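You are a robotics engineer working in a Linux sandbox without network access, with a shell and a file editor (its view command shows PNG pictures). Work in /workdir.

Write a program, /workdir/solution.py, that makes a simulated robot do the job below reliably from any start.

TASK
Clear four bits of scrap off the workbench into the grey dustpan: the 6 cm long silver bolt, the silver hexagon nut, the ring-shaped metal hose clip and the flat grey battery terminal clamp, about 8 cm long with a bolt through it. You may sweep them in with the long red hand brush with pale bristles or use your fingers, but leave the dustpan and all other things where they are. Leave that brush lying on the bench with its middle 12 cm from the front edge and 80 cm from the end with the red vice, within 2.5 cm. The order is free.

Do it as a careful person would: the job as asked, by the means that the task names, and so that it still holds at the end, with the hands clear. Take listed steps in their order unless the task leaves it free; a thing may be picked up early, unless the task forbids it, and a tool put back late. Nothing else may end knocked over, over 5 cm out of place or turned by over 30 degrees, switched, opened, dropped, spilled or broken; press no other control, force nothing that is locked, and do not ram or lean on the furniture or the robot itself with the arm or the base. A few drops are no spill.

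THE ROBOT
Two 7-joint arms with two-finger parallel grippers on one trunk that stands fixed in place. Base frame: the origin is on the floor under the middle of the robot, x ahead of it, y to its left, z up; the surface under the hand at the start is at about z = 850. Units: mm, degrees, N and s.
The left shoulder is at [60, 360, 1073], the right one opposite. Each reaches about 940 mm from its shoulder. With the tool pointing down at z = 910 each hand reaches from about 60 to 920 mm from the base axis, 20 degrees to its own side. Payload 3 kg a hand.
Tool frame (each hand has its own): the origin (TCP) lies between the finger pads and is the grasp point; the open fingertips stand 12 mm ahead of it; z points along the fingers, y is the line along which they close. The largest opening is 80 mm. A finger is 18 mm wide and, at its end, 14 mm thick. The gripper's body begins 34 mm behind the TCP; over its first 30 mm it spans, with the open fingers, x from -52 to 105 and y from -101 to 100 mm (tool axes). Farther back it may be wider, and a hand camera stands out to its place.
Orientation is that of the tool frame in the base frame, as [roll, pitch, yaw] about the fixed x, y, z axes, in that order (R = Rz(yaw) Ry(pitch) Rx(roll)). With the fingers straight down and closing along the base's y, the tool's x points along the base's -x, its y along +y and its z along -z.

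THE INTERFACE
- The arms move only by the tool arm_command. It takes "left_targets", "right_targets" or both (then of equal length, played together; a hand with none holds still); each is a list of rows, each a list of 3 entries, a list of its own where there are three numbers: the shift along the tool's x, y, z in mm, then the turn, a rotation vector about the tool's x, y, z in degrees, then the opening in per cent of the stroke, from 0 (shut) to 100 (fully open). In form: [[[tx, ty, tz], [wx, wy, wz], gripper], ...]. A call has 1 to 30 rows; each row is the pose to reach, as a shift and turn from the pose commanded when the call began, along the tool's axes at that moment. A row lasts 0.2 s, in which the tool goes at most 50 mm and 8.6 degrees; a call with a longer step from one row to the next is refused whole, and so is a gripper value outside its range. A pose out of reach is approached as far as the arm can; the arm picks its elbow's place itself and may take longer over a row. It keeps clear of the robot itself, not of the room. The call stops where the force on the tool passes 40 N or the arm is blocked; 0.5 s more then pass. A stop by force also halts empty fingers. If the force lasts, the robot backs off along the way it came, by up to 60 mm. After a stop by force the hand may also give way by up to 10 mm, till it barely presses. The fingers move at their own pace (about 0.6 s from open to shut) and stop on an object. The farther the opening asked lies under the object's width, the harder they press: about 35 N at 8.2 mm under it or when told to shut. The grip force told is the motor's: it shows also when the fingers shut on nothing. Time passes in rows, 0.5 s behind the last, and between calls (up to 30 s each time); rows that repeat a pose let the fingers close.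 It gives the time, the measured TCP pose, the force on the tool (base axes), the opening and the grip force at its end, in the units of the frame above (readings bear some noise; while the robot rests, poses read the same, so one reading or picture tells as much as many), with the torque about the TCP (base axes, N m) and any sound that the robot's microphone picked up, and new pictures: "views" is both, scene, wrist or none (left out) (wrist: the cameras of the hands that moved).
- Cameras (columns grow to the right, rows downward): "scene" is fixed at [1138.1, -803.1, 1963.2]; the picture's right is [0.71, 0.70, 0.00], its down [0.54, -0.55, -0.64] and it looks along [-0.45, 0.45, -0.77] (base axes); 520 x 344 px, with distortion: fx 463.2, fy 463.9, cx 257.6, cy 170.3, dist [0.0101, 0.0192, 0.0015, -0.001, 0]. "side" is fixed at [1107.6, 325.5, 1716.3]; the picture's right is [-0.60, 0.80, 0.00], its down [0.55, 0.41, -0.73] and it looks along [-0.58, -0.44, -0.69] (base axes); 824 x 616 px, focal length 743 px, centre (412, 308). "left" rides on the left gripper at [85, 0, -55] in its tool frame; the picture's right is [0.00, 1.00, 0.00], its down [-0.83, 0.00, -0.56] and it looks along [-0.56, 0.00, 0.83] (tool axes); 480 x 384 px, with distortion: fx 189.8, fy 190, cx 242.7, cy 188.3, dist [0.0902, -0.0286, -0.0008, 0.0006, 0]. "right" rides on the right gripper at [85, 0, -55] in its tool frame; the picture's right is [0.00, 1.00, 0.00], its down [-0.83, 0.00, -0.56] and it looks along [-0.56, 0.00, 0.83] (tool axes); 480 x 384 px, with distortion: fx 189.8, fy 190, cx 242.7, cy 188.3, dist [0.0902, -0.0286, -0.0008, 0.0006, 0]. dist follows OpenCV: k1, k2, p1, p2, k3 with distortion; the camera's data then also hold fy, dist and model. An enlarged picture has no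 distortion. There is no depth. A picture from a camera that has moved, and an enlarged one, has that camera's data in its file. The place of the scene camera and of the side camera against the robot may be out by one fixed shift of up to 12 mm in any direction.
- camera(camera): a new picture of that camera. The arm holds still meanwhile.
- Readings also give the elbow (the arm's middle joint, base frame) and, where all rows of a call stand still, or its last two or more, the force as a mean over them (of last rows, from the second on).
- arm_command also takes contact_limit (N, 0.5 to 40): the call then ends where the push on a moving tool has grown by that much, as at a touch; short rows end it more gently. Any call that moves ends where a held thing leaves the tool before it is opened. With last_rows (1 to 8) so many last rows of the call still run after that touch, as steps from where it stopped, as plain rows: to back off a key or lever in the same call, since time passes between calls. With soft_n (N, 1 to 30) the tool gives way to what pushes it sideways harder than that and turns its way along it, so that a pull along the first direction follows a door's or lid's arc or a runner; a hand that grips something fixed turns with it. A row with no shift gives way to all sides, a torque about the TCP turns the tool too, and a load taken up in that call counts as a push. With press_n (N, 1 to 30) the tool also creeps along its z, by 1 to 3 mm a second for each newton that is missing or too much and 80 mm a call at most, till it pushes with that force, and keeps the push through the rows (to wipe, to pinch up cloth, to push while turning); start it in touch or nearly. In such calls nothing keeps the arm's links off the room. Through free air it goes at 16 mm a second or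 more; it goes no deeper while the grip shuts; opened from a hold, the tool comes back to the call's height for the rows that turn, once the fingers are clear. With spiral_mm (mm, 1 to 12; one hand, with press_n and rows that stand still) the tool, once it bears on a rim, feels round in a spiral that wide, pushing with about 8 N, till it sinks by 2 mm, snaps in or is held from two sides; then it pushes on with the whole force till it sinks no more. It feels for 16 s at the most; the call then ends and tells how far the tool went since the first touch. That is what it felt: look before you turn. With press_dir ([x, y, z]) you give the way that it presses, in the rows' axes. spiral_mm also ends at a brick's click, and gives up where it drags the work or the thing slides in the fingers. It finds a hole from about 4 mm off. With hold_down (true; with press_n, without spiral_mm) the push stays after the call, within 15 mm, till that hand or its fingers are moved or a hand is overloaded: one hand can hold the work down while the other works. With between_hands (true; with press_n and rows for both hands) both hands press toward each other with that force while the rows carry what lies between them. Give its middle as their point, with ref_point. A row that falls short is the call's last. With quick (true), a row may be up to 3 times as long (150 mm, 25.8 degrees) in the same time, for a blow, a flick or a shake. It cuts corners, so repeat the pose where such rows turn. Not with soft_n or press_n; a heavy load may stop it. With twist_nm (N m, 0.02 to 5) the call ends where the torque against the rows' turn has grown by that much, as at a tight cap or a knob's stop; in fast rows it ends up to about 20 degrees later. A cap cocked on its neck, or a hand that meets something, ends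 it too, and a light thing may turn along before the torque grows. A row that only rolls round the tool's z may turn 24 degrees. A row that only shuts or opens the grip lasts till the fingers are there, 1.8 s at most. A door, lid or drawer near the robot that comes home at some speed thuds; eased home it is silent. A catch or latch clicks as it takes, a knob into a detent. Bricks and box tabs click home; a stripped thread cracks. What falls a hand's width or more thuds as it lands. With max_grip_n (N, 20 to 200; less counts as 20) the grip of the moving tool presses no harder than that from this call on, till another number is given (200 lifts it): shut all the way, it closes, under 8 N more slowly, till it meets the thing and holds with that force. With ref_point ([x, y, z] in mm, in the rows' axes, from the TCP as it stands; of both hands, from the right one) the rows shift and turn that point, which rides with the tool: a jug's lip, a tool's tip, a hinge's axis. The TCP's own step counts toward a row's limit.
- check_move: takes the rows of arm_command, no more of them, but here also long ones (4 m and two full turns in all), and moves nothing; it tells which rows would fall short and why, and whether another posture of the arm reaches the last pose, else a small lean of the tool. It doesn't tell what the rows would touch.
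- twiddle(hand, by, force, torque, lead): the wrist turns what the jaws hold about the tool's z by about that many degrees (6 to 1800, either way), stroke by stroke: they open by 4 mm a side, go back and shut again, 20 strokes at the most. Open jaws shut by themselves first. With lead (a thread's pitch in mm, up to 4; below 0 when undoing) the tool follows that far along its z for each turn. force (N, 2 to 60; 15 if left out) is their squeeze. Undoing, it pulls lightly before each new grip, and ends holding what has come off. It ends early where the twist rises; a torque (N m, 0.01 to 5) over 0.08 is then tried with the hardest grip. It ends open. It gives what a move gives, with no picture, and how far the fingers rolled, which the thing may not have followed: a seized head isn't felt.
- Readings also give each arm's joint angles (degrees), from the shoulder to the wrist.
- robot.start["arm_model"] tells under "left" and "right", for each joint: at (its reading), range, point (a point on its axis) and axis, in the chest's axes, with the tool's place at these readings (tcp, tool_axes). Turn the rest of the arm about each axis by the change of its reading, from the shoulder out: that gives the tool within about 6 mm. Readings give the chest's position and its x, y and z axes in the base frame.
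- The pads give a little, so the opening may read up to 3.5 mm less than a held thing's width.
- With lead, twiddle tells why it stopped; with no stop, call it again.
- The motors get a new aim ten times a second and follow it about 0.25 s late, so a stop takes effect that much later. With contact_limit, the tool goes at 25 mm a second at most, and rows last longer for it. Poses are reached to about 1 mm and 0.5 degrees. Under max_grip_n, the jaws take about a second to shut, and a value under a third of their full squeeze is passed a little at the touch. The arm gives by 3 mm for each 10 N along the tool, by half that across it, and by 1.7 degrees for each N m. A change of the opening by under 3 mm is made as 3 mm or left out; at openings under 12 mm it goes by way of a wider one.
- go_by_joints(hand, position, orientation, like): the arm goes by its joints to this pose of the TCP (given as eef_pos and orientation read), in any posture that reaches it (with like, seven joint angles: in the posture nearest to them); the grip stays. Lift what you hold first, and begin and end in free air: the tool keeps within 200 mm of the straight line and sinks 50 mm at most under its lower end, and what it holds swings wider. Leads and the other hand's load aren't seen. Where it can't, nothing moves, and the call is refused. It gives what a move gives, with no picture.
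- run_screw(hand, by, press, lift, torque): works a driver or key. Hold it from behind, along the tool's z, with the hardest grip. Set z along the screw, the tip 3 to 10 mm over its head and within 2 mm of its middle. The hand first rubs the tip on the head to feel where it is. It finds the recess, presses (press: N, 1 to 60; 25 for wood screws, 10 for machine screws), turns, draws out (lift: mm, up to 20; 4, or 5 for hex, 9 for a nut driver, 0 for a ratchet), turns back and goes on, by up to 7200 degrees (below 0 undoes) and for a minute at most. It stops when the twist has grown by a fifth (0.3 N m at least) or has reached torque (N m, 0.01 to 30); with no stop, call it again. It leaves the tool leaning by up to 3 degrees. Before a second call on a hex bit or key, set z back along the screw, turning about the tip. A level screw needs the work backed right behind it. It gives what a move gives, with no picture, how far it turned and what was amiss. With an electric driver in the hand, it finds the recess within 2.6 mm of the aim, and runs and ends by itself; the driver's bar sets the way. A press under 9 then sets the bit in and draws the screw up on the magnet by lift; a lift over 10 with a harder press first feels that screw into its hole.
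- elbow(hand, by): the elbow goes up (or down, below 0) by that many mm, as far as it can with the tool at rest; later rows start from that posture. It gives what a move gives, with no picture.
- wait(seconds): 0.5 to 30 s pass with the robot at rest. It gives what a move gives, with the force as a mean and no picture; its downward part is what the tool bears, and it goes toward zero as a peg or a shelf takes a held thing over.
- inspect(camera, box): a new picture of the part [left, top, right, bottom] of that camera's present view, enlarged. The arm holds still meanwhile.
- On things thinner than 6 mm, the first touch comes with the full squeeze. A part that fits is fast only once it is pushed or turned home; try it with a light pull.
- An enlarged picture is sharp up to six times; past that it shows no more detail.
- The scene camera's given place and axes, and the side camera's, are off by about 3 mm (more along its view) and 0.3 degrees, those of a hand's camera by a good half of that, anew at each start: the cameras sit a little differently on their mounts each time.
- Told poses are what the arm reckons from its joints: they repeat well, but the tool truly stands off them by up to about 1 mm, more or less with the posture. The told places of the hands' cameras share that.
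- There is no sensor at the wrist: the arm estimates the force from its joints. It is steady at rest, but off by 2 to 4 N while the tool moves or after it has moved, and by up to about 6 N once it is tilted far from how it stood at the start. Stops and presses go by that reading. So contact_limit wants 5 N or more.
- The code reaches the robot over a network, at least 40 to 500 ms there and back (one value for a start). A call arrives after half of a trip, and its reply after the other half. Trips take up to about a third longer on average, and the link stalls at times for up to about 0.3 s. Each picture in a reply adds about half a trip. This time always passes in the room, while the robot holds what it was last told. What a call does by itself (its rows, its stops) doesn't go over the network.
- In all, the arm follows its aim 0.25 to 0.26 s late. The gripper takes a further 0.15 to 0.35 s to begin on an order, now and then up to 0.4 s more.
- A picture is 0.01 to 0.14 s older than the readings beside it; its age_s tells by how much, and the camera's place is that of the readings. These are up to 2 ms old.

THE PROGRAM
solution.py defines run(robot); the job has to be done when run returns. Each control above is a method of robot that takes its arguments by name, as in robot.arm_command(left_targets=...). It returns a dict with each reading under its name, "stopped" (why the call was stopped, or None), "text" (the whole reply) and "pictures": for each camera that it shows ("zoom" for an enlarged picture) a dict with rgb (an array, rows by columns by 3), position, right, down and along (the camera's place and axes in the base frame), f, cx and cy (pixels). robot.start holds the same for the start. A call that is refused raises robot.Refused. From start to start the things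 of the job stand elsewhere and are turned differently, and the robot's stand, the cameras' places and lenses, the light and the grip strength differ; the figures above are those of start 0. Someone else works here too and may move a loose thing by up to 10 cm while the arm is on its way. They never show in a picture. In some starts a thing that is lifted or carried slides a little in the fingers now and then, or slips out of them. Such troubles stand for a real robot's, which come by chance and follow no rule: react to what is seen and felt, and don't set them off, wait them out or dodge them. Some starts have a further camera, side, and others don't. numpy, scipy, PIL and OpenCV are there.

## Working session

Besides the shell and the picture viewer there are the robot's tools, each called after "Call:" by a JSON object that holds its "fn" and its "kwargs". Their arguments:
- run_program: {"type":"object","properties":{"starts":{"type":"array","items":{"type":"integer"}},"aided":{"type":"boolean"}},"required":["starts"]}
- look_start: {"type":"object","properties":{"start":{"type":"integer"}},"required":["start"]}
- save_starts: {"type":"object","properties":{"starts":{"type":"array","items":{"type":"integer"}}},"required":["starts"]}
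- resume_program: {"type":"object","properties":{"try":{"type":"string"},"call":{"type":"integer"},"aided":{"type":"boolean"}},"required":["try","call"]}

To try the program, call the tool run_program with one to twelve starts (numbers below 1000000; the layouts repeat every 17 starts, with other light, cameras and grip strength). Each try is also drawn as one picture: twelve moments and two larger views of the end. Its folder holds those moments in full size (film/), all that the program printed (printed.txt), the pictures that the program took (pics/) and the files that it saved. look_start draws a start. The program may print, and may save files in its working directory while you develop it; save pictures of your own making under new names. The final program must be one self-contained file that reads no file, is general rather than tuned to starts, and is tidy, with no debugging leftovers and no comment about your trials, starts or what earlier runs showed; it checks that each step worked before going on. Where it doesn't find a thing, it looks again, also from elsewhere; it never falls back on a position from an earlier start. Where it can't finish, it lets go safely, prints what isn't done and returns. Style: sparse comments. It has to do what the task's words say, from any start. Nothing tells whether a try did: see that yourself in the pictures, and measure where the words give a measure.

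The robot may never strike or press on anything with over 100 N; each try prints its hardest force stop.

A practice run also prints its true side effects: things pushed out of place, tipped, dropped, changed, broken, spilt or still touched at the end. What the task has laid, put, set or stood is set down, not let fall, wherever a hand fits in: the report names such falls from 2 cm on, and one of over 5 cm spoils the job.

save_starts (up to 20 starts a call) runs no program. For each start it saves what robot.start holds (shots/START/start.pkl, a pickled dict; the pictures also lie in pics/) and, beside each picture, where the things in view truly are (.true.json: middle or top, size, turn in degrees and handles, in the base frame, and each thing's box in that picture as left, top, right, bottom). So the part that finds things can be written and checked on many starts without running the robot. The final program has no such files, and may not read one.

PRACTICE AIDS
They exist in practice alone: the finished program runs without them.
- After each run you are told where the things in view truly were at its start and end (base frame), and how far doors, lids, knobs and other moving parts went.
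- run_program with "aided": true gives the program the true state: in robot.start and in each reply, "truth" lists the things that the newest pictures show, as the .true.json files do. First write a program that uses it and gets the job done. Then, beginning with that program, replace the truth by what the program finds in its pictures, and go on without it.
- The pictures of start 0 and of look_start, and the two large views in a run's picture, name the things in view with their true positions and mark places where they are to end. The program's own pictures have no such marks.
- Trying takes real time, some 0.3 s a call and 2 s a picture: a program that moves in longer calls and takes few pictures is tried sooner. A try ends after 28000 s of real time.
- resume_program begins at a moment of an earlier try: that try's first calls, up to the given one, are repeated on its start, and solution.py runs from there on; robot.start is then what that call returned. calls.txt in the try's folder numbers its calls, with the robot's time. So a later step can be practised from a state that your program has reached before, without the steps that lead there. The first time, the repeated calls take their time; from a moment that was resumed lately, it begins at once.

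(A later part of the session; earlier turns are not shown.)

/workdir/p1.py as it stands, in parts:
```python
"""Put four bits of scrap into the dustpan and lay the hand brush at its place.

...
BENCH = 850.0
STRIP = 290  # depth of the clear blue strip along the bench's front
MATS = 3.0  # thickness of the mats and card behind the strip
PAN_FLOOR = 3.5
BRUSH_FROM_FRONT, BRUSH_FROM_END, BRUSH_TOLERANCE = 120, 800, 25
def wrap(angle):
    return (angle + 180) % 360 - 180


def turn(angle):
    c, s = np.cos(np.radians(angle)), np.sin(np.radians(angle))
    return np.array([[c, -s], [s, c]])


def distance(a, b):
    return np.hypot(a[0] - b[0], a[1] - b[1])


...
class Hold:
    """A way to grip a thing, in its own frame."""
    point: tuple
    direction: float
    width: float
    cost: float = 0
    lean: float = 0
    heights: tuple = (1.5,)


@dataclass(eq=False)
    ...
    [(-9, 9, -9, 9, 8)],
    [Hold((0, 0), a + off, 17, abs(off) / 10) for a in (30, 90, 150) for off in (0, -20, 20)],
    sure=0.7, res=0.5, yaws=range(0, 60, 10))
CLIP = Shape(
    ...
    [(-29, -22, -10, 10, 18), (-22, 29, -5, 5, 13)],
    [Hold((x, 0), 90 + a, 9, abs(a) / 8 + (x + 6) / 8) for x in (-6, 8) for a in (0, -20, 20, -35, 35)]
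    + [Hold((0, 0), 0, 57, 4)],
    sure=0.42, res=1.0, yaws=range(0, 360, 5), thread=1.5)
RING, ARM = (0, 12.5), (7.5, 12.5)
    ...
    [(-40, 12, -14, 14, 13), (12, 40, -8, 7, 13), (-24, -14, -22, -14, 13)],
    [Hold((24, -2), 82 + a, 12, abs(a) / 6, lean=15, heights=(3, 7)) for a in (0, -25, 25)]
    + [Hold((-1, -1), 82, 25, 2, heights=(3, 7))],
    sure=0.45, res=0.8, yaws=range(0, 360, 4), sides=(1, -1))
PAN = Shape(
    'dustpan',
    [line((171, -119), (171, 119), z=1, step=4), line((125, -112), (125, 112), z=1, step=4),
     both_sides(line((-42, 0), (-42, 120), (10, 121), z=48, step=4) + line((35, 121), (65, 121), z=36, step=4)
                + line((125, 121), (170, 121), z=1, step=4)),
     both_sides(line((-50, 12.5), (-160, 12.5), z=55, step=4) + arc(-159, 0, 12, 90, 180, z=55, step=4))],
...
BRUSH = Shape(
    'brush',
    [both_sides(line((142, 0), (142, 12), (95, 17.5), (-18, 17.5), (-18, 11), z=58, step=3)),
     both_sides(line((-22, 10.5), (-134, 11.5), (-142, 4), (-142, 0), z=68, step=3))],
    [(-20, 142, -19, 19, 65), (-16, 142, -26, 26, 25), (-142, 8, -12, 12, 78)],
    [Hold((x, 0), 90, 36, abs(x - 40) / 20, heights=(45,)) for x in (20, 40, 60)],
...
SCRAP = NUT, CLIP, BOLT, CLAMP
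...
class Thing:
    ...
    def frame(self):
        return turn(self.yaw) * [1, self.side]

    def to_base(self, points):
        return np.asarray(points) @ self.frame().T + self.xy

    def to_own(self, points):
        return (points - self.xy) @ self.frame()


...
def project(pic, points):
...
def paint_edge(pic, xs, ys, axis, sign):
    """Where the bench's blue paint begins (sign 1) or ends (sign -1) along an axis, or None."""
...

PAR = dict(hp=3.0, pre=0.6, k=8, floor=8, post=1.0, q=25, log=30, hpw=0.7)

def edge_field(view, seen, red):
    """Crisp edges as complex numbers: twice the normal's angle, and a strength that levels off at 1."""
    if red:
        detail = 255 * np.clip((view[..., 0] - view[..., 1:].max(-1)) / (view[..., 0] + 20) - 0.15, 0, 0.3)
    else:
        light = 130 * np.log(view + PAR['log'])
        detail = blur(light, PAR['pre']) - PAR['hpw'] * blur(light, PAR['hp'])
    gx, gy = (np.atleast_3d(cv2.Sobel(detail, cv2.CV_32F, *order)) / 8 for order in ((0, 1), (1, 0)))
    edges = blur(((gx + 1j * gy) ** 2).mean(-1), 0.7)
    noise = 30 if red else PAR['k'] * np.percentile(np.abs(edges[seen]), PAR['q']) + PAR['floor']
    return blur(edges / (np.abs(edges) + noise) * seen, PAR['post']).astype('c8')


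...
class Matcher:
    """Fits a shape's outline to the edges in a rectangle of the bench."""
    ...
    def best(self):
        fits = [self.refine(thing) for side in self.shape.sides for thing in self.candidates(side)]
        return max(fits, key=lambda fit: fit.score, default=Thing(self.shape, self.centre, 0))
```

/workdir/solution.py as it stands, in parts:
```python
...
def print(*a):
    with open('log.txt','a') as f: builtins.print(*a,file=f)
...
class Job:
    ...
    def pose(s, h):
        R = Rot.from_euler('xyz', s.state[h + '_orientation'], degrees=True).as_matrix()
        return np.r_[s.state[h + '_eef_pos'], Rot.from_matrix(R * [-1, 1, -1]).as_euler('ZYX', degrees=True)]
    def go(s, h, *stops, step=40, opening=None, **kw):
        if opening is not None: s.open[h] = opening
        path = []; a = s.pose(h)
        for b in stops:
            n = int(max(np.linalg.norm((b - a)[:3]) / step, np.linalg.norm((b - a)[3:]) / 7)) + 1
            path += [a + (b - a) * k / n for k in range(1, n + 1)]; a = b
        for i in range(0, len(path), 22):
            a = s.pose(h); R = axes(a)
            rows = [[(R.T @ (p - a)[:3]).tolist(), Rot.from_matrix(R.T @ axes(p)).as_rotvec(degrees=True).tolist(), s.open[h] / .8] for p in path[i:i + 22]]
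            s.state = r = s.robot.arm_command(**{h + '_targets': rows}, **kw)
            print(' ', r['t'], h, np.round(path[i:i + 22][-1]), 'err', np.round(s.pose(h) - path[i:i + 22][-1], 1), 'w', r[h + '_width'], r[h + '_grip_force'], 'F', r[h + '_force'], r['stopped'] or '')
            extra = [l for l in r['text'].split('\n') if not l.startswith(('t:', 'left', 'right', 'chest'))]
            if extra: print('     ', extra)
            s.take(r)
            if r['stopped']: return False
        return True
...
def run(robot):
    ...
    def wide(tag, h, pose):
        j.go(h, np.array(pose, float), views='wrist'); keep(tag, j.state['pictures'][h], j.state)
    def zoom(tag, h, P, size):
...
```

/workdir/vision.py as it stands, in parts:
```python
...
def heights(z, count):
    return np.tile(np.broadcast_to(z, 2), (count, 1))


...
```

```bash
cd /workdir && python - <<'EOF'
s=open('p1.py').read()
s=s.replace("PAR = dict(hp=3.0, pre=0.6, k=8, floor=8, post=1.0, q=25, log=30, hpw=0.7)\n","")
s=s.replace("PAR['log']","30").replace("PAR['pre']","0.6").replace("PAR['hpw']","0.7").replace("PAR['hp']","3.0").replace("PAR['k']","8").replace("PAR['q']","25").replace("PAR['floor']","8").replace("PAR['post']","1.0")
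s=s.replace('''    cost: float = 0
    lean: float = 0
    heights: tuple = (1.5,)
''','''    cost: float = 0
    skews: tuple = (0,)  # the closing fingers turn the thing straight
    heights: tuple = (1.5,)  # of the fingertips over its foot
    lean: float = 0  # of the hand, toward the thing's +x
''')
s=s.replace("[Hold((0, 0), a + off, 17, abs(off) / 10) for a in (30, 90, 150) for off in (0, -20, 20)],\n    sure=0.7,","[Hold((0, 0), a, 17, skews=(0, -20, 20)) for a in (30, 90, 150)],\n    sure=0.74,")
s=s.replace("""[Hold((x, 0), 90 + a, 9, abs(a) / 8 + (x + 6) / 8) for x in (-6, 8) for a in (0, -20, 20, -35, 35)]
    + [Hold((0, 0), 0, 57, 4)],
    sure=0.42""","""[Hold((x, 0), 90, 9, cost, skews=(0, -20, 20, -35, 35)) for x, cost in ((-6, 0), (8, 2))] + [Hold((0, 0), 0, 57, 4)],
    sure=0.4""")
s=s.replace("""[Hold((24, -2), 82 + a, 12, abs(a) / 6, lean=15, heights=(3, 7)) for a in (0, -25, 25)]
    + [Hold((-1, -1), 82, 25, 2, heights=(3, 7))],
    sure=0.45""","""[Hold((24, -2), 82, 12, skews=(0, -25, 25), heights=(2.5, 6), lean=15), Hold((-1, -1), 82, 25, 2, heights=(2.5, 6))],
    sure=0.5""")
open('p1.py','w').write(s)
EOF
cat > p2.py <<'EOF'


# Planning

SHOULDER = {'left': np.array([60.0, 360, 1073]), 'right': np.array([60.0, -360, 1073])}
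PARK = {'left': np.array([430.0, 480, 1180, 0, 0]), 'right': np.array([430.0, -560, 1180, 0, 0])}
CAMERA = np.array([85, 0, -55])
HOVER = BENCH + 115  # the fingertips clear everything near the strip


def tool_axes(pose):
    return Rotation.from_euler('ZY', pose[3:], degrees=True).as_matrix() * [-1, 1, -1]


def carried(points, pose):
    return points @ tool_axes(pose).T + pose[:3]


def raised(pose, z):
    return np.r_[pose[:2], max(pose[2], z), pose[3:]]


def reaches(hand, pose):
    along = tool_axes(pose)[:, 2]
    wrist = pose[:3] - 207 * along - SHOULDER[hand]
    depth = wrist @ along
    return abs(pose[3]) <= 110 and np.hypot(np.linalg.norm(wrist - depth * along) - 88, depth) < 700


def station(hand, spot, height):
    """A pose from which the hand's camera looks down on the spot, as steeply as the arm's reach allows."""
    back = (SHOULDER[hand][:2] - spot) / distance(SHOULDER[hand], spot)
    for away in range(0, 400, 25):
        x, y = spot + away * back
        pose = np.array([0, 0, 0, 0, max(15 - np.degrees(np.arctan2(spot[0] - x, height)), -15)])
        pose[:3] = [x, y, BENCH + height] - tool_axes(pose) @ CAMERA
        if reaches(hand, pose):
            return pose
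    return None


def lattice(xs, ys, z, step=8):
    return np.array([[x, y, z] for x, y in product(*[np.linspace(a, b, int((b - a) / step) + 2) for a, b in (xs, ys)])])


BODY = np.vstack([lattice((-20, 20), (-88, 88), -33), lattice((-24, 24), (-102, 102), -44), lattice((-52, -28), (-17, 17), -39),
                  lattice((72, 108), (-14, 14), -45), lattice((-45, 45), (-45, 45), -105, 15)])


def hand_points(opening):
    finger = np.vstack([lattice((-9, 9), (0, 14), 12, 5), lattice((-10, 10), (14, 18), -6), lattice((-11, 11), (18, 26), -24)])
    finger[:, 1] += opening / 2
    return np.vstack([BODY, finger, finger * [1, -1, 1]])


def footprint(thing):
    points = np.vstack([lattice(block[:2], block[2:4], thing.base) for block in thing.shape.blocks])
    points[:, :2] = thing.to_base(points[:, :2])
    return points


class Obstacles:
    """The other things as upright blocks, and one block of a given height for all that lies behind the strip."""

    def __init__(self, things, front, clutter):
        blocks = [(thing.to_base([(x0 + x1) / 2, (y0 + y1) / 2]), thing.frame(), [(x1 - x0) / 2, (y1 - y0) / 2], thing.base + top)
                  for thing in things for x0, x1, y0, y1, top in thing.shape.blocks]
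        if clutter:
            blocks.append(([front + STRIP + 505, 0], np.eye(2), [500, 2000], BENCH + clutter))
        self.centres, self.frames, self.halves, self.tops = map(np.array, zip(*blocks))

    def gaps(self, points):
        """How far each point lies beside and above each block."""
        own = (points[:, :2] - self.centres[:, None]) @ self.frames
        return (np.abs(own) - self.halves[:, None]).max(-1), points[:, 2] - self.tops[:, None]

    def clearance(self, points):
        return np.maximum(*self.gaps(points)).min()

    def lift_needed(self, points, margin):
        beside, above = self.gaps(points)
        return np.max(margin - above[beside < 20], initial=0)


def crowding(clearance, wanted):
    return 0.2 * max(0, wanted - clearance) + 3 * np.clip(4 - clearance, 0, 10)


@dataclass
class Grasp:
    hand: str
    hold: Hold
    flip: float
    pitch: float
    height: float
    skew: float

    @property
    def opening(self):
        return min(80, self.hold.width * 1.15 + 19 + abs(self.skew) / 2)

    @property
    def release(self):
        return self.hold.width + 14

    def pose(self, thing, skew=0):
        yaw = wrap(thing.yaw + thing.side * self.hold.direction - 90 + self.flip + skew)
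        pose = np.array([0, 0, 0, yaw, self.pitch], float)
        axes = tool_axes(pose)
        # A leaning finger grips with its lower corner.
        pose[:2] = thing.to_base(self.hold.point) - (axes @ [-self.pitch / 6, 0, 9])[:2]
        pose[2] = thing.base + self.height + np.abs(axes[2]) @ [9, 0, 12]
        return pose


def grasps(hand, thing, obstacles, failed):
    """Every way for the hand to take the thing, with its cost."""
    for hold in thing.shape.holds:
        for way in product((0, 180), (0, -15, 15, 30), hold.heights, hold.skews):
            grasp = Grasp(hand, hold, *way)
            pose = grasp.pose(thing, grasp.skew)
            if not (reaches(hand, pose) and reaches(hand, raised(pose, HOVER))):
                continue
            lean = np.degrees(-tool_axes(pose)[:2, 2]) @ thing.frame() - [hold.lean, 0]
            cost = hold.cost + np.hypot(*lean) / 8 + abs(grasp.skew) / 8 + (grasp.height - hold.heights[0]) / 2
            cost += abs(pose[3]) / 100 + crowding(obstacles.clearance(carried(hand_points(grasp.opening), pose)), 14)
            cost += sum(4 * max(0, 1 - np.linalg.norm(pose - other) / 40) for other in failed)
            yield cost, grasp


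def places(grasp, thing, targets, obstacles):
    """Every target at which the grasp can set the thing down, with its cost."""
    hand = hand_points(grasp.release)
    start = grasp.pose(thing)
    for cost, target in targets:
        pose = grasp.pose(target)
        if reaches(grasp.hand, pose) and reaches(grasp.hand, raised(pose, HOVER)):
            cost += crowding(obstacles.clearance(carried(hand, pose)), 12) + abs(pose[3] - start[3]) / 120
            yield cost, target


def route(hand, start, goal, points, margin, obstacles, front):
    """Poses that carry the points low over the bench, away from its edge and over what is in the way."""
    def through(*vias):
        corners = np.array([start[:2], *vias, goal[:2]])
        reached = np.r_[0, np.cumsum(np.hypot(*np.diff(corners, axis=0).T) + 1e-6)]
        along = np.linspace(0, reached[-1], int(max(reached[-1] / 20, abs(goal[3] - start[3]) / 6)) + 2)
        poses = np.linspace(start, goal, len(along))
        poses[:, :2] = np.transpose([np.interp(along, reached, c) for c in corners.T])
        lift = np.array([max(margin, obstacles.lift_needed(carried(points, pose), margin)) for pose in poses])
        lift = (lift - np.abs(along - along[:, None])).max(1)
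        poses[:, 2] += lift
        if not all(reaches(hand, pose) for pose in poses):
            return np.inf, poses
        return reached[-1] * np.mean(1 + (lift - margin) / 12 + np.maximum(front + 90 - poses[:, 0], 0) / 12), poses

    ways = [through()] + [through((front + x, y)) for x in (80, 150, 220) for y in np.linspace(start[1], goal[1], 5)]
    return min(ways, key=lambda way: way[0])[1]
EOF
cat > p3.py <<'EOF'


# Moving

class Arms:
    def __init__(self, robot):
        self.robot, self.state = robot, robot.start
        self.opening = {'left': 80, 'right': 80}

    def pose(self, hand):
        axes = Rotation.from_euler('xyz', self.state[hand + '_orientation'], degrees=True).as_matrix()
        return np.r_[self.state[hand + '_eef_pos'], Rotation.from_matrix(axes * [-1, 1, -1]).as_euler('ZYX', degrees=True)[:2]]

    def width(self, hand):
        return self.state[hand + '_width']

    def holds(self, hand):
        return self.opening[hand] == 0 and self.width(hand) > 3

    def move(self, hand, *stops, step=40, **options):
        """Goes through the poses in straight lines and tells whether the hand arrived."""
        path = [self.pose(hand)]
        for stop in stops:
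            change = stop - path[-1]
            count = int(max(np.linalg.norm(change[:3]) / step, np.linalg.norm(change[3:]) / 7)) + 1
            path += list(np.linspace(path[-1], stop, count + 1)[1:])
        for first in range(1, len(path), 24):
            chunk = path[first:first + 24]
            here = self.state[hand + '_eef_pos']
            back = Rotation.from_euler('xyz', self.state[hand + '_orientation'], degrees=True).inv()
            rows = [[back.apply(pose[:3] - here).tolist(),
                     (back * Rotation.from_matrix(tool_axes(pose))).as_rotvec(degrees=True).tolist(),
                     self.opening[hand] / 0.8] for pose in chunk]
            self.state = self.robot.arm_command(**{hand + '_targets': rows}, **options)
            if self.state['stopped'] or np.linalg.norm(self.pose(hand) - chunk[-1]) > 6:
                return False
        return True

    def grip(self, hand, opening):
        self.opening[hand] = opening
        rows = [[[0, 0, 0], [0, 0, 0], opening / 0.8]] * 3
        self.state = self.robot.arm_command(**{hand + '_targets': rows}, max_grip_n=60)

    def lower(self, hand, pose):
        """Goes down to the pose by feel and tells how far above it the hand stopped."""
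        self.move(hand, pose, step=5, contact_limit=8)
        return self.pose(hand)[2] - pose[2]

    def rise(self, hand):
        return self.move(hand, raised(self.pose(hand), HOVER), step=25)

    def travel(self, hand, pose, opening=80):
        """Takes the empty hand to a pose over the bench, with the other hand out of its way."""
        other = 'left' if hand == 'right' else 'right'
        for side, goal, gap in (other, PARK[other], 80), (hand, pose, opening):
            if np.linalg.norm(self.pose(side) - goal) > 3 or self.opening[side] != gap:
                if self.pose(side)[2] < HOVER - 5 and not self.rise(side):
                    return False
                self.opening[side] = gap
                if not self.move(side, raised(self.pose(side), HOVER + 50), raised(goal, HOVER + 50), goal):
                    return False
        return True

    def picture(self, hand):
        return self.robot.camera(camera=hand)['pictures'][hand]

    def zoom(self, hand, centre, half):
        """An enlarged picture of a rectangle of the bench."""
        corners = np.array([[*(centre + np.multiply(half, signs)), BENCH + 8] for signs in product((-1, 1), repeat=2)])
        pose = self.pose(hand)
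        axes = tool_axes(pose)
        pic = dict(self.robot.start['pictures'][hand], position=carried(CAMERA, pose),
                   right=axes[:, 1], down=axes @ [-0.83, 0, -0.56], along=axes @ [-0.56, 0, 0.83])
        u, v = project(pic, corners)
        rows, columns = pic['rgb'].shape[:2]
        box = np.clip([u.min(), v.min(), u.max() + 1, v.max() + 1], [0, 0, 40, 40], [columns - 40, rows - 40, columns, rows])
        return self.robot.inspect(camera=hand, box=box.astype(int).tolist())['pictures']['zoom']


# The job

@dataclass
class Plan:
    cost: float
    thing: Thing
    grasp: Grasp
    target: Thing


class Job:
    def __init__(self, robot):
        self.arms = Arms(robot)
        self.front = self.brush_goal = None
        self.things = {}
        self.failed = []  # poses at which a grasp did not work

    def measure_bench(self):
        """Finds the front edge and the left end, where the vice stands."""
        for x, y in (490, 620), (420, 700), (560, 540):
            self.arms.travel('left', station('left', np.array([x, y]), 410))
            pic = self.arms.picture('left')
            front = paint_edge(pic, (x - 210, x + 130), (y - 170, y + 30), 0, 1)
            end = front and paint_edge(pic, (front + STRIP - 90, front + STRIP - 10), (y, y + 530), 1, -1)
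            if end:
                self.front = front
                self.brush_goal = np.array([front + BRUSH_FROM_FRONT, end - BRUSH_FROM_END])
                return True
        return False

    def over_pan(self, points, xs, half_width):
        if PAN not in self.things:
            return False
        x, y = self.things[PAN].to_own(points).T
        return bool(np.all((xs[0] < x) & (x < xs[1]) & (np.abs(y) < half_width)))

    def surface(self, xy):
        if self.over_pan(xy, (-40, 150), 120):
            return BENCH + PAN_FLOOR
        return BENCH + MATS * (xy[0] > self.front + STRIP + 20)

    def in_place(self, shape, tolerance=10):
        thing = self.things.get(shape)
        if thing is None:
            return False
        if shape is BRUSH:
            return distance(thing.xy, self.brush_goal) < tolerance
        return self.over_pan(thing.xy, (-30, 102), 98)

    def look(self, spot, half, shapes, height):
        """Looks down on a rectangle of the bench and gives the best fit of each shape in it."""
        hand = 'left' if spot[1] > 0 else 'right'
        pose = station(hand, spot, height)
        if pose is None:
            return []
        self.arms.travel(hand, pose)
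        if shapes[0] in SCRAP:
            pic, base = self.arms.zoom(hand, spot, np.add(half, 35)), self.surface(spot)
        else:
            pic, base = self.arms.picture(hand), BENCH
        fits = [Matcher(pic, shape, spot, half, base).best() for shape in shapes]
        for fit in fits:
            fit.base = self.surface(fit.xy) if fit.shape in SCRAP else BENCH
            known = self.things.get(fit.shape)
            if fit.score >= fit.shape.sure and (not known or distance(known.xy, fit.xy) < 130 or fit.score > known.score):
                self.things[fit.shape] = fit
        return fits

    def find(self, *wanted):
        """Looks where the things were last, then ever farther off, and all over again from other places."""
        last = {shape: self.things.pop(shape).xy for shape in wanted if shape in self.things}
        small = wanted[0] in SCRAP
        shapes, half, height = (SCRAP, np.array([60, 80]), 340) if small else ((PAN, BRUSH), np.array([150, 250]), 390)
        near = next(iter(last.values()), np.array([self.front + STRIP / 2, 0]))
        views = [(shape, xy, height) for shape, xy in last.items()]
        for shift, drop in (0, 0), (1, 50):
            spots = product(np.arange(self.front + half[0] * (1 - shift), self.front + 480 - half[0] / 2, 2 * half[0]),
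                            np.arange(-750 + shift * half[1], 750, 2 * half[1]) + half[1])
            spots = sorted(spots, key=lambda xy: (distance(xy, near) // 220, (xy[1] > 0) != (near[1] > 0), distance(xy, near)))
            views += [(None, np.array(xy), height - drop) for xy in spots]
        for shape, spot, height in views:
            if shape in self.things:
                continue
            for fit in self.look(spot, half, shapes, height):
                if small and fit.shape in wanted and fit.shape not in self.things and fit.score > 0.7 * fit.shape.sure:
                    self.look(fit.xy, (25, 25), [fit.shape], 250)
            if all(shape in self.things for shape in wanted):
                return True
        return False

    def obstacles(self, thing, clutter):
        return Obstacles([other for other in self.things.values() if other.shape is not thing.shape], self.front, clutter)

    def targets(self, thing, obstacles):
        """Where the thing may go, with a cost for each place."""
        def laid(xy, yaw):
            return replace(thing, xy=xy, yaw=yaw, base=BENCH if thing.shape is BRUSH else self.surface(xy))

        if thing.shape is BRUSH:
            for yaw, off in product((-90, 90), (0, -15, 15, -30, 30)):
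                target = laid(self.brush_goal, yaw + off)
                yield abs(off) / 10 + abs(wrap(target.yaw - thing.yaw)) / 30 + crowding(obstacles.clearance(footprint(target)), 20), target
            return
        pan = self.things[PAN]
        for x, y, yaw in product((20, 40, 60), range(-72, 73, 18), range(0, 360, 15)):
            target = laid(pan.to_base([x, y]), pan.yaw + yaw)
            points = footprint(target)
            if self.over_pan(points[:, :2], (-25, 100), 96):
                # Filling the pan from its sides leaves room for the rest.
                yield abs(x - 40) / 30 + 2 - np.abs(pan.to_own(points[:, :2])[:, 1]).min() / 30 + crowding(obstacles.clearance(points) - 6, 18), target
        # Free spots nearer to the pan serve to pass a thing on to the other hand.
        for x, y in product((100, 180), range(-500, 501, 50)):
            target = laid(np.array([self.front + x, y]), thing.yaw)
            if self.surface(target.xy) == BENCH:
                yield 15 + distance(target.xy, pan.xy) / 60 + crowding(obstacles.clearance(footprint(target)) - 40, 30), target

    def plan(self, shape):
        thing = self.things.get(shape)
        if thing is None or PAN not in self.things or self.in_place(shape):
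            return None
        around = self.obstacles(thing, 85 if thing.xy[0] < self.front + STRIP + 10 else 0)
        there = self.obstacles(thing, 85)
        targets = list(self.targets(thing, there))
        plans = []
        for hand in SHOULDER:
            for cost, grasp in sorted(grasps(hand, thing, around, self.failed), key=lambda way: way[0])[:3]:
                cost += distance(SHOULDER[hand], thing.xy) / 200
                plans += [Plan(cost + more, thing, grasp, target) for more, target in places(grasp, thing, targets, there)]
        return min(plans, key=lambda plan: plan.cost, default=None)

    def pick(self, thing, grasp):
        arms, hand = self.arms, grasp.hand
        pose = grasp.pose(thing, grasp.skew)
        if arms.travel(hand, raised(pose, HOVER), grasp.opening) and arms.lower(hand, pose) < 4:
            arms.grip(hand, 0)
            if abs(arms.width(hand) - grasp.hold.width) < 5:
                return True
            arms.grip(hand, grasp.opening)
        self.failed.append(pose)
        return False

    def carry(self, thing, grasp, target):
        """Takes the held thing to a point over the target."""
        start, goal = grasp.pose(thing), grasp.pose(target)
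        load = (footprint(thing) - start[:3]) @ tool_axes(start)
        margin = 9 if thing.shape is BRUSH else 10 + np.hypot(*load[:, :2].T).max() / 5
        start[:2], start[3:] = self.arms.pose(grasp.hand)[:2], self.arms.pose(grasp.hand)[3:]
        poses = route(grasp.hand, start, goal, np.vstack([load, hand_points(grasp.hold.width)]), margin,
                      self.obstacles(thing, 50), self.front)
        return self.arms.move(grasp.hand, poses[0], step=10) and self.arms.move(grasp.hand, *poses[1:], step=35)

    def shift(self, plan):
        """One try at taking a thing to its target; afterwards it is expected where the fingers last had it."""
        arms, thing, grasp = self.arms, plan.thing, plan.grasp
        hand = grasp.hand
        if self.pick(thing, grasp):
            for target in plan.target, thing:
                if self.carry(thing, grasp, target) and arms.lower(hand, grasp.pose(target)) < 15 or not arms.holds(hand):
                    break
            self.things[thing.shape] = replace(target, xy=target.xy + (arms.pose(hand) - grasp.pose(target))[:2])
            self.let_go(hand, grasp.pose(target)[2], grasp.release)
        arms.rise(hand)

    def let_go(self, hand, z, opening):
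        arms = self.arms
        if arms.holds(hand):
            if arms.pose(hand)[2] > z + 15:
                arms.lower(hand, np.r_[arms.pose(hand)[:2], z, arms.pose(hand)[3:]])
            arms.grip(hand, opening)

    def survey(self):
        self.find(PAN, BRUSH)
        self.find(*SCRAP)

    def work(self):
        if not self.measure_bench():
            return
        self.survey()
        for _ in range(3):
            for _ in range(14):
                plans = [plan for plan in map(self.plan, (*SCRAP, BRUSH)) if plan]
                if not plans:
                    break
                # The brush comes last unless it is in the way.
                shape = min(plans, key=lambda plan: plan.cost + 20 * (plan.thing.shape is BRUSH)).thing.shape
                plan = self.find(shape) and self.plan(shape)
                if plan:
                    self.shift(plan)
                    if shape is not BRUSH:
                        self.find(PAN)
                    self.find(shape)
            self.survey()
            if all(map(self.in_place, (*SCRAP, BRUSH))):
                return

    def finish(self):
        for hand in PARK:
            self.let_go(hand, BENCH + 13, 80)
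        self.arms.travel('left', PARK['left'])

    def undone(self):
        if self.front is None:
            return ["the bench's edges were not found, so nothing was moved"]
        notes = [f'the {shape.name} was not found' for shape in (PAN, BRUSH, *SCRAP) if shape not in self.things]
        return notes + [f'the {shape.name} is not ' + ('at its place' if shape is BRUSH else 'in the dustpan')
                        for shape in (*SCRAP, BRUSH) if shape in self.things and not self.in_place(shape, BRUSH_TOLERANCE)]


def run(robot):
    job = Job(robot)
    try:
        job.work()
    except robot.Refused as refusal:
        print('A move was refused:', refusal)
    job.finish()
    undone = job.undone()
    print('Not done: ' + '; '.join(undone) if undone else 'Done: the scrap is in the dustpan and the brush is at its place.')
EOF
cat > devtail.py <<'EOF'


# ---- development logger (not part of the final program)
import pickle as _pk, time as _time
def _log(*a):
    with open('log.txt', 'a') as f: print(*a, file=f)
_T = {}; _PICS = []
_NAMES = {'hand brush': 'brush'}
def _truth(r):
    for t in r.get('truth', []):
        n = _NAMES.get(t['name'], t['name'])
        if n in ('bolt', 'nut', 'hose clip', 'battery terminal clamp', 'brush', 'dustpan') and 'centre' in t:
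            new = np.array([*t['centre'][:2], t['foot_top_z'][0], t['yaw'], t['foot_top_z'][1]])
            if n == 'hose clip': new[:2] += turn(new[3]) @ [0, 4]
            if n in _T and np.abs(new - _T[n]).max() > 2.5: _log('      TRUTH', n, _T[n].round().tolist(), '->', new.round().tolist(), 'tilt', t['tilt'])
            _T[n] = new
class _Proxy:
    def __init__(s, r): s.r = r; s.start = r.start; s.Refused = r.Refused; _truth(r.start)
    def __getattr__(s, n):
        def f(**k):
            r = getattr(s.r, n)(**k); _truth(r)
            if n == 'arm_command':
                h = 'left' if 'left_targets' in k else 'right'
                extra = [l for l in r['text'].split('\n') if not l.startswith(('t:', 'left', 'right', 'chest'))]
                _log('   ', r['t'], h[0], len(k[h + '_targets']), 'g' if 'contact_limit' in k else '', np.round(r[h + '_eef_pos']).astype(int).tolist(), np.round(r[h + '_orientation']).astype(int).tolist(), 'w', r[h + '_width'], r[h + '_grip_force'], 'F', r[h + '_force'], ('STOP ' + r['stopped']) if r['stopped'] else '', ('X ' + str(extra)) if extra and not r['stopped'] else '')
            else:
                for p in r['pictures'].values(): _PICS.append(dict(p, truth={k: v.copy() for k, v in _T.items()}))
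            return r
        return f
def _wrap(cls, name, before=None, after=None):
    orig = getattr(cls, name)
    def f(s, *a, **k):
        if before: before(s, *a, **k)
        r = orig(s, *a, **k)
        if after: after(s, r, *a, **k)
        return r
    setattr(cls, name, f)
def _looked(s, fits, spot, half, shapes, height):
    if fits: _PICS[-1].update(spot=spot, half=half, base=s.surface(spot), shapes=[x.name for x in shapes], front=s.front, fits=[(f.shape.name, f.score, f.xy, f.yaw, f.side) for f in fits])
    def one(f):
        t = _T.get(f.shape.name); hit = f.score >= f.shape.sure
        there = t is not None and (np.abs(t[:2] - spot) < half).all()
        if not hit and not there: return f'{f.shape.name.split()[-1]} {f.score:.2f}'
        e = f' e{distance(t, f.xy):.1f}' if t is not None else ''
        tag = ' FALSE' if hit and t is not None and distance(t, f.xy) > 12 else ' MISS' if not hit else ''
        return f'[{f.shape.name.split()[-1]} {f.score:.2f} {f.xy.round().astype(int).tolist()} {f.yaw:.0f}{"F" if f.side < 0 else ""}{e}{tag}]'
    _log('  look', len(_PICS) - 1, np.round(spot).astype(int).tolist(), height, *map(one, fits))
_wrap(Job, 'look', after=_looked)
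_wrap(Job, 'find', before=lambda s, *w: _log(' find', [x.name for x in w]), after=lambda s, r, *w: r or _log(' NOTFOUND', [x.name for x in w if x not in s.things]))
_wrap(Job, 'measure_bench', after=lambda s, r: _log('bench', s.front, s.brush_goal))
_wrap(Job, 'shift', before=lambda s, p: _log('SHIFT', p.thing.shape.name, 'cost %.1f' % p.cost, p.grasp.hand, p.grasp.hold.point, p.grasp.hold.direction, 'pitch', p.grasp.pitch, 'h', p.grasp.height, 'skew', p.grasp.skew, p.grasp.pose(p.thing, p.grasp.skew).round().tolist(), '-> pan', s.things[PAN].to_own(p.target.xy).round().tolist(), p.grasp.pose(p.target).round().tolist()))
_wrap(Job, 'pick', after=lambda s, r, *a: r or _log('PICKFAIL'))
_run = run
def run(robot):
    try: _run(_Proxy(robot))
    finally:
        _log('cpu', _time.process_time())
        _pk.dump(dict(pics=_PICS, truth=_T), open('data.pkl', 'wb'))
EOF
cat > build.sh <<'EOF'
#!/bin/bash
cd /workdir; cat p1.py p2.py p3.py > core.py; cp core.py solution.py
[ "$1" = dev ] && cat devtail.py >> solution.py
python -c "import solution"
EOF
chmod +x build.sh; ./build.sh dev; wc -l core.py
```

```text
738 core.py
```

Call:
{"fn": "run_program", "kwargs": {"starts": [0], "aided": true}}

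```text
start 0: the program ran to its end; ended at 1774 s after 669 calls; force stops 1, the hardest at 40 N; side effects: none; picture: runs/008_start0/film.png
truly, at the start (base frame, mm): bolt middle [562.0, -74.0, 859.0], turned 37.0 degrees; dustpan top [628.0, -447.0, 855.0], turned 89.0 degrees; nut middle [625.0, -57.0, 854.0], turned 137.0 degrees; hose clip middle [681.0, -177.0, 856.0], turned -139.0 degrees; battery terminal clamp middle [832.0, -358.0, 859.0], turned -98.0 degrees; hand brush middle [514.0, 218.0, 889.0], turned -90.0 degrees; cover bolt middle [770.0, 86.0, 884.0], turned -90.0 degrees; dustpan middle [627.0, -485.0, 882.0], turned 89.0 degrees; cover bolt middle [803.0, -34.0, 884.0], turned -90.0 degrees; plastic tag middle [780.0, 15.0, 851.0], turned -90.0 degrees; small washer middle [774.0, 210.0, 853.0], turned -90.0 degrees; cover bolt middle [859.0, 175.0, 884.0], turned -90.0 degrees; black card end middle [815.0, 218.0, 853.0], turned to 0.0 degrees (shut 0.0, open 150.0); flywheel middle [891.0, 54.0, 875.0], turned -90.0 degrees; purple battery pack release button middle [873.0, 266.0, 895.0], slid to -0.0 (shut 0.0, open 3.0)
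truly, at the end (base frame, mm): bolt middle [646.0, -452.0, 863.0], turned 43.0 degrees; dustpan top [628.0, -469.0, 855.0], turned 89.0 degrees; nut middle [572.0, -477.0, 858.0], turned -179.0 degrees; hose clip middle [638.0, -295.0, 856.0], turned -127.0 degrees; battery terminal clamp middle [686.0, -493.0, 860.0], turned -156.0 degrees; hand brush middle [514.0, 218.0, 889.0], turned -90.0 degrees; vice jaw middle [470.0, 760.0, 920.0], slid to 0.0 (shut 0.0, open 80.0); dustpan middle [627.0, -507.0, 882.0], turned 89.0 degrees; vice screw bar middle [395.0, 760.0, 896.0], turned to 0.0 degrees (shut 0.0, open 200.0); terminal clamp bolt middle [703.0, -481.0, 862.0], turned to 0.0 degrees (shut 0.0, open 720.0)
truly, parts that move: black card end turns from 0 (shut) to 150 (open) degrees: 0 at the start, 0 to 0 on the way, 0 at the end; purple battery pack release button slides from 0 (shut) to 3 (open) mm: -0 at the start, -0 to -0 on the way, -0 at the end; vice jaw slides from 0 (shut) to 80 (open) mm: 0 at the start, 0 to 0 on the way, 0 at the end; vice screw bar turns from 0 (shut) to 200 (open) degrees: 0 at the start, 0 to 0 on the way, 0 at the end; parts scale tare button slides from 0 (shut) to 2 (open) mm: -0 at the start, -0 to -0 on the way, -0 at the end; spare purple pack release button slides from 0 (shut) to 3 (open) mm: -0 at the start, -0 to -0 on the way, -0 at the end; round cream release button slides from 0 (shut) to 4 (open) mm: -0 at the start, -0 to -0 on the way, -0 at the end; terminal clamp bolt turns from 0 (shut) to 720 (open) degrees: -0 at the start, -0 to -0 on the way, 0 at the end
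Not done: the hose clip is not in the dustpan; the brush is not at its place
```

```bash
cd /workdir && cut -c1-210 runs/008_start0/log.txt | head -130
```

```text
    2.2 r 8  [430, -560, 1180] [-180, 0, 180] w 80.0 0.0 F [1.8, 0.7, 0.5]  
    6.2 l 16  [557, 620, 1185] [-180, -15, -180] w 80.0 0.1 F [1.6, -1.1, 0.8]  
bench 462 [582  66]
 find ['dustpan', 'brush']
    8.5 l 7  [430, 480, 1180] [180, 0, 180] w 80.0 0.1 F [2.2, -1.6, 0.3]  
    12.6 r 17  [645, -27, 1172] [180, -9, -180] w 80.0 0.0 F [0.4, 0.5, 0.6]  
  look 1 [612, 0] 390 dustpan 0.20 [brush 0.53 [517, 210] -90 e8.6 MISS]
    18.8 r 14  [680, -500, 1166] [-180, -15, 180] w 80.0 0.0 F [1.8, 0.4, -0.3]  
  look 2 [612, -500] 390 [dustpan 0.72 [627, -488] 89 e3.3] brush 0.15
    23.9 r 9  [430, -560, 1179] [-180, 0, -180] w 80.0 0.2 F [1.4, 0.2, -0.3]  
    26.6 l 9  [680, 499, 1165] [-179, -15, 180] w 80.0 0.0 F [0.3, -0.3, 5.1]  
  look 3 [612, 500] 390 dustpan 0.28 brush 0.18
    31.5 l 9  [430, 480, 1180] [180, 0, -180] w 80.0 0.2 F [-0.6, -0.9, 1.8]  
    34.5 r 11  [530, -250, 1115] [180, -15, 180] w 80.0 0.0 F [0.6, 0.3, 1.1]  
  look 4 [462, -250] 340 dustpan 0.26 brush 0.04
    39.6 r 9  [771, -262, 1132] [-180, -3, 180] w 80.0 0.1 F [0.1, 0.8, 0.9]  
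  look 5 [762, -250] 340 [dustpan 0.26 [911, -141] -177 e445.8 MISS] brush 0.13
    45.6 r 14  [430, -561, 1179] [180, 0, 180] w 80.0 0.2 F [2.6, -0.1, 0.4]  
    48.2 l 9  [530, 250, 1115] [-180, -15, -180] w 80.0 0.0 F [-0.8, -2.0, 2.7]  
  look 6 [462, 250] 340 dustpan 0.10 [brush 0.82 [515, 217] -90 e1.2]
 find ['nut', 'hose clip', 'bolt', 'battery terminal clamp']
    53.2 l 9  [430, 481, 1181] [180, 0, 180] w 80.0 0.1 F [-0.8, -3.4, 2.3]  
    57.3 r 17  [674, -54, 1123] [-180, -8, -180] w 80.0 0.0 F [1.7, 1.1, 0.8]  
  look 7 [642, -30] 340 [nut 0.90 [627, -58] 18 e2.0] clip 0.23 bolt 0.04 clamp 0.16
    60.9 r 5  [590, -30, 1116] [180, -15, 180] w 80.0 0.1 F [0.7, 1.0, 1.0]  
  look 8 [522, -30] 340 nut 0.28 clip 0.23 [bolt 0.71 [563, -73] 37 e1.7] clamp 0.21
    64.6 r 6  [737, -83, 1140] [180, 3, 180] w 80.0 0.0 F [1.3, 1.0, 0.0]  
  look 9 [762, -30] 340 nut 0.57 clip 0.37 bolt 0.15 clamp 0.35
    68.2 r 5  [711, -190, 1115] [-180, -15, -180] w 80.0 0.1 F [1.5, 1.0, 0.3]  
  look 10 [642, -190] 340 nut 0.37 [clip 0.75 [685, -182] -139 e1.9] bolt 0.08 clamp 0.13
    71.8 r 6  [589, -191, 1115] [180, -15, -180] w 80.0 0.1 F [2.3, 1.4, 1.4]  
  look 11 [522, -190] 340 nut 0.36 clip 0.22 bolt 0.06 clamp 0.15
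    77.0 r 13  [431, -559, 1180] [-180, 0, -180] w 80.0 0.1 F [0.5, 2.1, 1.1]  
    80.5 l 13  [692, 139, 1119] [180, -11, -180] w 80.0 0.0 F [0.1, -0.3, 2.8]  
  look 12 [642, 130] 340 nut 0.06 clip 0.09 bolt 0.03 clamp 0.07
    84.0 l 5  [590, 130, 1115] [-180, -15, 180] w 80.0 0.0 F [-0.3, -0.7, 1.0]  
  look 13 [522, 130] 340 nut 0.38 clip 0.31 bolt 0.24 clamp 0.30
    87.9 l 7  [753, 162, 1135] [180, 0, 180] w 80.0 0.0 F [1.6, -4.3, 1.5]  
  look 14 [762, 130] 340 nut 0.60 clip 0.34 bolt 0.25 clamp 0.44
    91.3 l 5  [783, 114, 1054] [180, 6, -180] w 80.0 0.0 F [-0.7, -2.1, 2.1]  
  look 15 [786, 78] 250 clamp 0.31
    95.7 l 16  [429, 479, 1181] [-180, 0, -180] w 80.0 0.0 F [0.1, -0.9, 0.9]  
    99.3 r 14  [752, -215, 1138] [180, 1, 180] w 80.0 0.0 F [-0.4, 0.6, 0.7]  
  look 16 [762, -190] 340 nut 0.61 clip 0.34 bolt 0.19 clamp 0.35
    102.8 r 5  [779, -226, 1039] [180, -4, 180] w 80.0 0.2 F [0.0, 1.7, 1.0]  
  look 17 [747, -216] 250 clamp 0.34
    105.4 r 7  [792, -104, 1157] [-180, 13, -180] w 80.0 0.1 F [0.3, 1.1, 0.5]  
  look 18 [882, -30] 340 nut 0.50 clip 0.30 bolt 0.12 clamp 0.34
    109.2 r 6  [805, -226, 1154] [180, 12, -180] w 80.0 0.1 F [1.5, 1.3, 1.0]  
  look 19 [882, -190] 340 nut 0.37 clip 0.36 bolt 0.12 clamp 0.37
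    112.8 r 5  [838, -258, 1067] [-180, 15, -180] w 80.0 0.0 F [1.7, 1.5, 1.4]  
  look 20 [891, -236] 250 clamp 0.35
    115.5 r 7  [710, -349, 1116] [180, -15, -180] w 80.0 0.1 F [1.2, 1.0, 1.6]  
  look 21 [642, -350] 340 nut 0.13 clip 0.16 bolt 0.04 clamp 0.22
    118.9 r 5  [589, -350, 1115] [-180, -15, 180] w 80.0 0.1 F [1.9, 1.9, 0.7]  
  look 22 [522, -350] 340 nut 0.20 clip 0.27 bolt 0.07 clamp 0.32
    122.9 r 7  [770, -351, 1131] [180, -3, -180] w 80.0 0.1 F [0.3, 1.6, 2.7]  
  look 23 [762, -350] 340 nut 0.21 clip 0.32 bolt 0.14 clamp 0.35
    128.3 r 13  [429, -560, 1180] [-180, 0, 180] w 80.0 0.3 F [2.7, 1.0, 1.6]  
    131.3 l 11  [710, 291, 1114] [-180, -15, 180] w 80.0 0.0 F [1.6, -0.4, 1.5]  
  look 24 [642, 290] 340 nut 0.36 clip 0.13 bolt 0.05 clamp 0.12
    135.0 l 5  [590, 290, 1115] [-180, -15, -180] w 80.0 0.2 F [-0.5, -2.5, 2.1]  
  look 25 [522, 290] 340 nut 0.29 clip 0.25 bolt 0.06 clamp 0.35
    138.6 l 5  [603, 235, 1025] [180, -15, -180] w 80.0 0.0 F [1.7, -2.9, 2.3]  
  look 26 [535, 235] 250 clamp 0.35
    141.6 l 9  [808, 178, 1153] [180, 11, 180] w 80.0 0.0 F [2.4, -1.5, 0.3]  
  look 27 [882, 130] 340 nut 0.51 clip 0.42 bolt 0.08 clamp 0.35
    145.7 l 6  [769, 298, 1131] [-180, -2, -180] w 80.0 0.1 F [0.4, 1.2, 2.2]  
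  look 28 [762, 290] 340 nut 0.42 clip 0.31 bolt 0.09 clamp 0.33
    149.4 l 5  [803, 305, 1155] [-180, 12, 180] w 80.0 0.0 F [0.0, -2.7, 2.2]  
  look 29 [882, 290] 340 nut 0.38 clip 0.39 bolt 0.27 clamp 0.40
    153.4 l 5  [842, 237, 1068] [180, 15, -180] w 80.0 0.0 F [0.2, -0.8, -0.9]  
  look 30 [893, 211] 250 clamp 0.30
    157.8 l 15  [430, 482, 1179] [-180, 0, -180] w 80.0 0.1 F [0.0, -3.4, 2.0]  
    161.2 r 14  [825, -353, 1148] [-180, 9, 180] w 80.0 0.1 F [1.9, 1.1, 0.6]  
  look 31 [882, -350] 340 nut 0.60 clip 0.32 bolt 0.09 [clamp 0.73 [834, -359] -96 e2.5]
 find ['nut']
    175.1 r 11  [677, -69, 1120] [-180, -11, -180] w 80.0 0.0 F [0.7, 0.1, 1.0]  
  look 32 [627, -58] 340 [nut 0.89 [626, -58] 18 e1.5] clip 0.25 bolt 0.06 clamp 0.20
SHIFT nut cost 5.1 right (0, 0) 90 pitch 0 h 1.5 skew 0 [626.0, -58.0, 864.0, 18.0, 0.0] -> pan [40.0, 54.0] [574.0, -447.0, 867.0, 59.0, 0.0]
    183.4 r 6  [626, -58, 965] [180, 0, -162] w 38.7 0.0 F [0.8, 1.6, 1.8]  
    188.2 r 21 g [626, -57, 863] [-180, 0, -162] w 38.7 0.1 F [0.7, -0.1, 2.4]  
    189.9 r 3  [626, -57, 863] [-180, 0, -162] w 15.7 35.2 F [0.8, 0.0, 2.4]  
      TRUTH nut [625.0, -57.0, 850.0, 138.0, 858.0] -> [625.0, -57.0, 863.0, 138.0, 871.0] tilt 0
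    191.8 r 2  [626, -57, 876] [-180, 0, -162] w 15.7 35.0 F [0.7, 0.6, 1.1]  
      TRUTH nut [625.0, -57.0, 863.0, 138.0, 871.0] -> [574.0, -448.0, 879.0, 179.0, 887.0] tilt 0
    196.7 r 20  [575, -448, 892] [180, 0, -121] w 15.7 35.5 F [0.8, 1.9, 1.4]  
      TRUTH nut [574.0, -448.0, 879.0, 179.0, 887.0] -> [574.0, -447.0, 854.0, 179.0, 862.0] tilt 0
    198.6 r 6 g [574, -447, 867] [180, 0, -121] w 15.7 35.1 F [0.5, 0.5, 1.8]  
    200.2 r 3  [574, -447, 867] [180, 0, -121] w 30.7 0.1 F [0.5, 0.5, 1.8]  
    201.7 r 4  [573, -448, 965] [180, 0, -121] w 30.7 0.0 F [1.4, 1.0, -1.0]  
 find ['dustpan']
    204.7 r 12  [694, -488, 1165] [-180, -15, 180] w 80.0 0.0 F [2.0, 1.2, 1.2]  
  look 33 [627, -488] 390 [dustpan 0.71 [627, -488] 89 e3.3] brush 0.15
 find ['nut']
    210.6 r 5  [642, -448, 1116] [180, -15, 180] w 80.0 0.0 F [1.1, -0.2, 2.7]  
  look 34 [574, -447] 340 [nut 0.84 [575, -449] -1 e1.8] clip 0.29 bolt 0.07 clamp 0.35
 find ['bolt']
    223.6 r 12  [630, -73, 1115] [180, -15, -180] w 80.0 0.1 F [0.3, 0.5, 1.0]  
  look 35 [563, -73] 340 nut 0.34 clip 0.23 [bolt 0.64 [564, -75] 40 e2.4] clamp 0.17
SHIFT bolt cost 6.2 right (-6, 0) 90 pitch 0 h 1.5 skew 0 [560.0, -79.0, 864.0, 40.0, 0.0] -> pan [60.0, -18.0] [642.0, -433.0, 867.0, 44.0, 0.0]
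    231.9 r 10  [560, -78, 965] [180, 0, -140] w 29.1 0.1 F [0.9, 0.5, 1.6]  
    236.7 r 21 g [560, -78, 864] [180, 0, -140] w 29.1 0.1 F [0.7, 1.3, 1.7]  
    238.4 r 3  [560, -78, 864] [180, 0, -140] w 8.6 34.4 F [1.1, 2.7, 2.2]  
      TRUTH bolt [563.0, -76.0, 850.0, 39.0, 867.0] -> [563.0, -76.0, 866.0, 39.0, 883.0] tilt 0
    240.2 r 2  [559, -79, 880] [180, 0, -140] w 8.6 34.7 F [0.9, 2.2, 1.4]  
      TRUTH bolt [563.0, -76.0, 866.0, 39.0, 883.0] -> [646.0, -429.0, 870.0, 43.0, 888.0] tilt 1
    244.7 r 19  [642, -432, 885] [-180, 0, -136] w 8.6 34.8 F [0.7, 1.7, 0.5]  
      TRUTH bolt [646.0, -429.0, 870.0, 43.0, 888.0] -> [646.0, -430.0, 854.0, 42.0, 871.0] tilt 1
    246.2 r 4 g [642, -433, 868] [180, 0, -136] w 8.6 35.2 F [0.3, 0.4, 3.1]  
    247.9 r 3  [642, -433, 867] [-180, 0, -136] w 22.4 0.1 F [0.9, 0.5, 1.5]  
    249.4 r 4  [642, -434, 965] [-180, 0, -136] w 22.4 0.1 F [1.1, 1.4, 0.1]  
 find ['dustpan']
    252.0 r 10  [695, -489, 1165] [180, -15, 180] w 79.4 0.2 F [1.6, 0.6, 0.1]  
  look 36 [627, -488] 390 [dustpan 0.72 [628, -488] 89 e3.2] brush 0.15
 find ['bolt']
    256.7 r 5  [715, -428, 1115] [180, -15, -180] w 79.4 0.1 F [1.1, 0.5, 2.0]  
  look 37 [646, -429] 340 nut 0.15 clip 0.23 [bolt 0.53 [648, -432] 45 e2.4] clamp 0.23
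 find ['battery terminal clamp']
    264.6 r 5  [798, -360, 1143] [-180, 5, 180] w 79.4 0.1 F [0.1, 0.2, 2.8]  
  look 38 [834, -359] 340 nut 0.63 clip 0.31 bolt 0.06 [clamp 0.71 [834, -359] -97 e2.1]
SHIFT battery terminal clamp cost 21.0 right (24, -2) 82 pitch 0 h 2.5 skew 0 [829.0, -382.0, 868.0, 75.0, 0.0] -> pan [20.0, -54.0] [660.0, -479.0, 868.0, 21.0, 0.0]
    271.7 r 14  [830, -382, 965] [-180, 0, -105] w 32.3 0.2 F [0.8, 0.6, 2.0]  
    276.3 r 20 g [829, -382, 866] [-180, 0, -105] w 32.3 0.1 F [1.2, 0.5, 1.7]  
      TRUTH battery terminal clamp [832.0, -358.0, 853.0, -98.0, 866.0] -> [835.0, -358.0, 853.0, -101.0, 866.0] tilt 0
    278.0 r 3  [829, -382, 866] [-180, 0, -105] w 12.2 35.2 F [1.3, 0.6, 1.7]  
      TRUTH battery terminal clamp [835.0, -358.0, 853.0, -101.0, 866.0] -> [835.0, -358.0, 925.0, -101.0, 938.0] tilt 0
    280.6 r 8  [829, -382, 939] [-180, 0, -105] w 12.2 35.0 F [0.4, 1.3, -0.1]  
      TRUTH battery terminal clamp [835.0, -358.0, 925.0, -101.0, 938.0] -> [683.0, -470.0, 921.0, -155.0, 935.0] tilt 1
    283.3 r 10  [660, -479, 935] [-180, 0, -159] w 12.2 35.2 F [0.7, 0.1, 1.1]  
```

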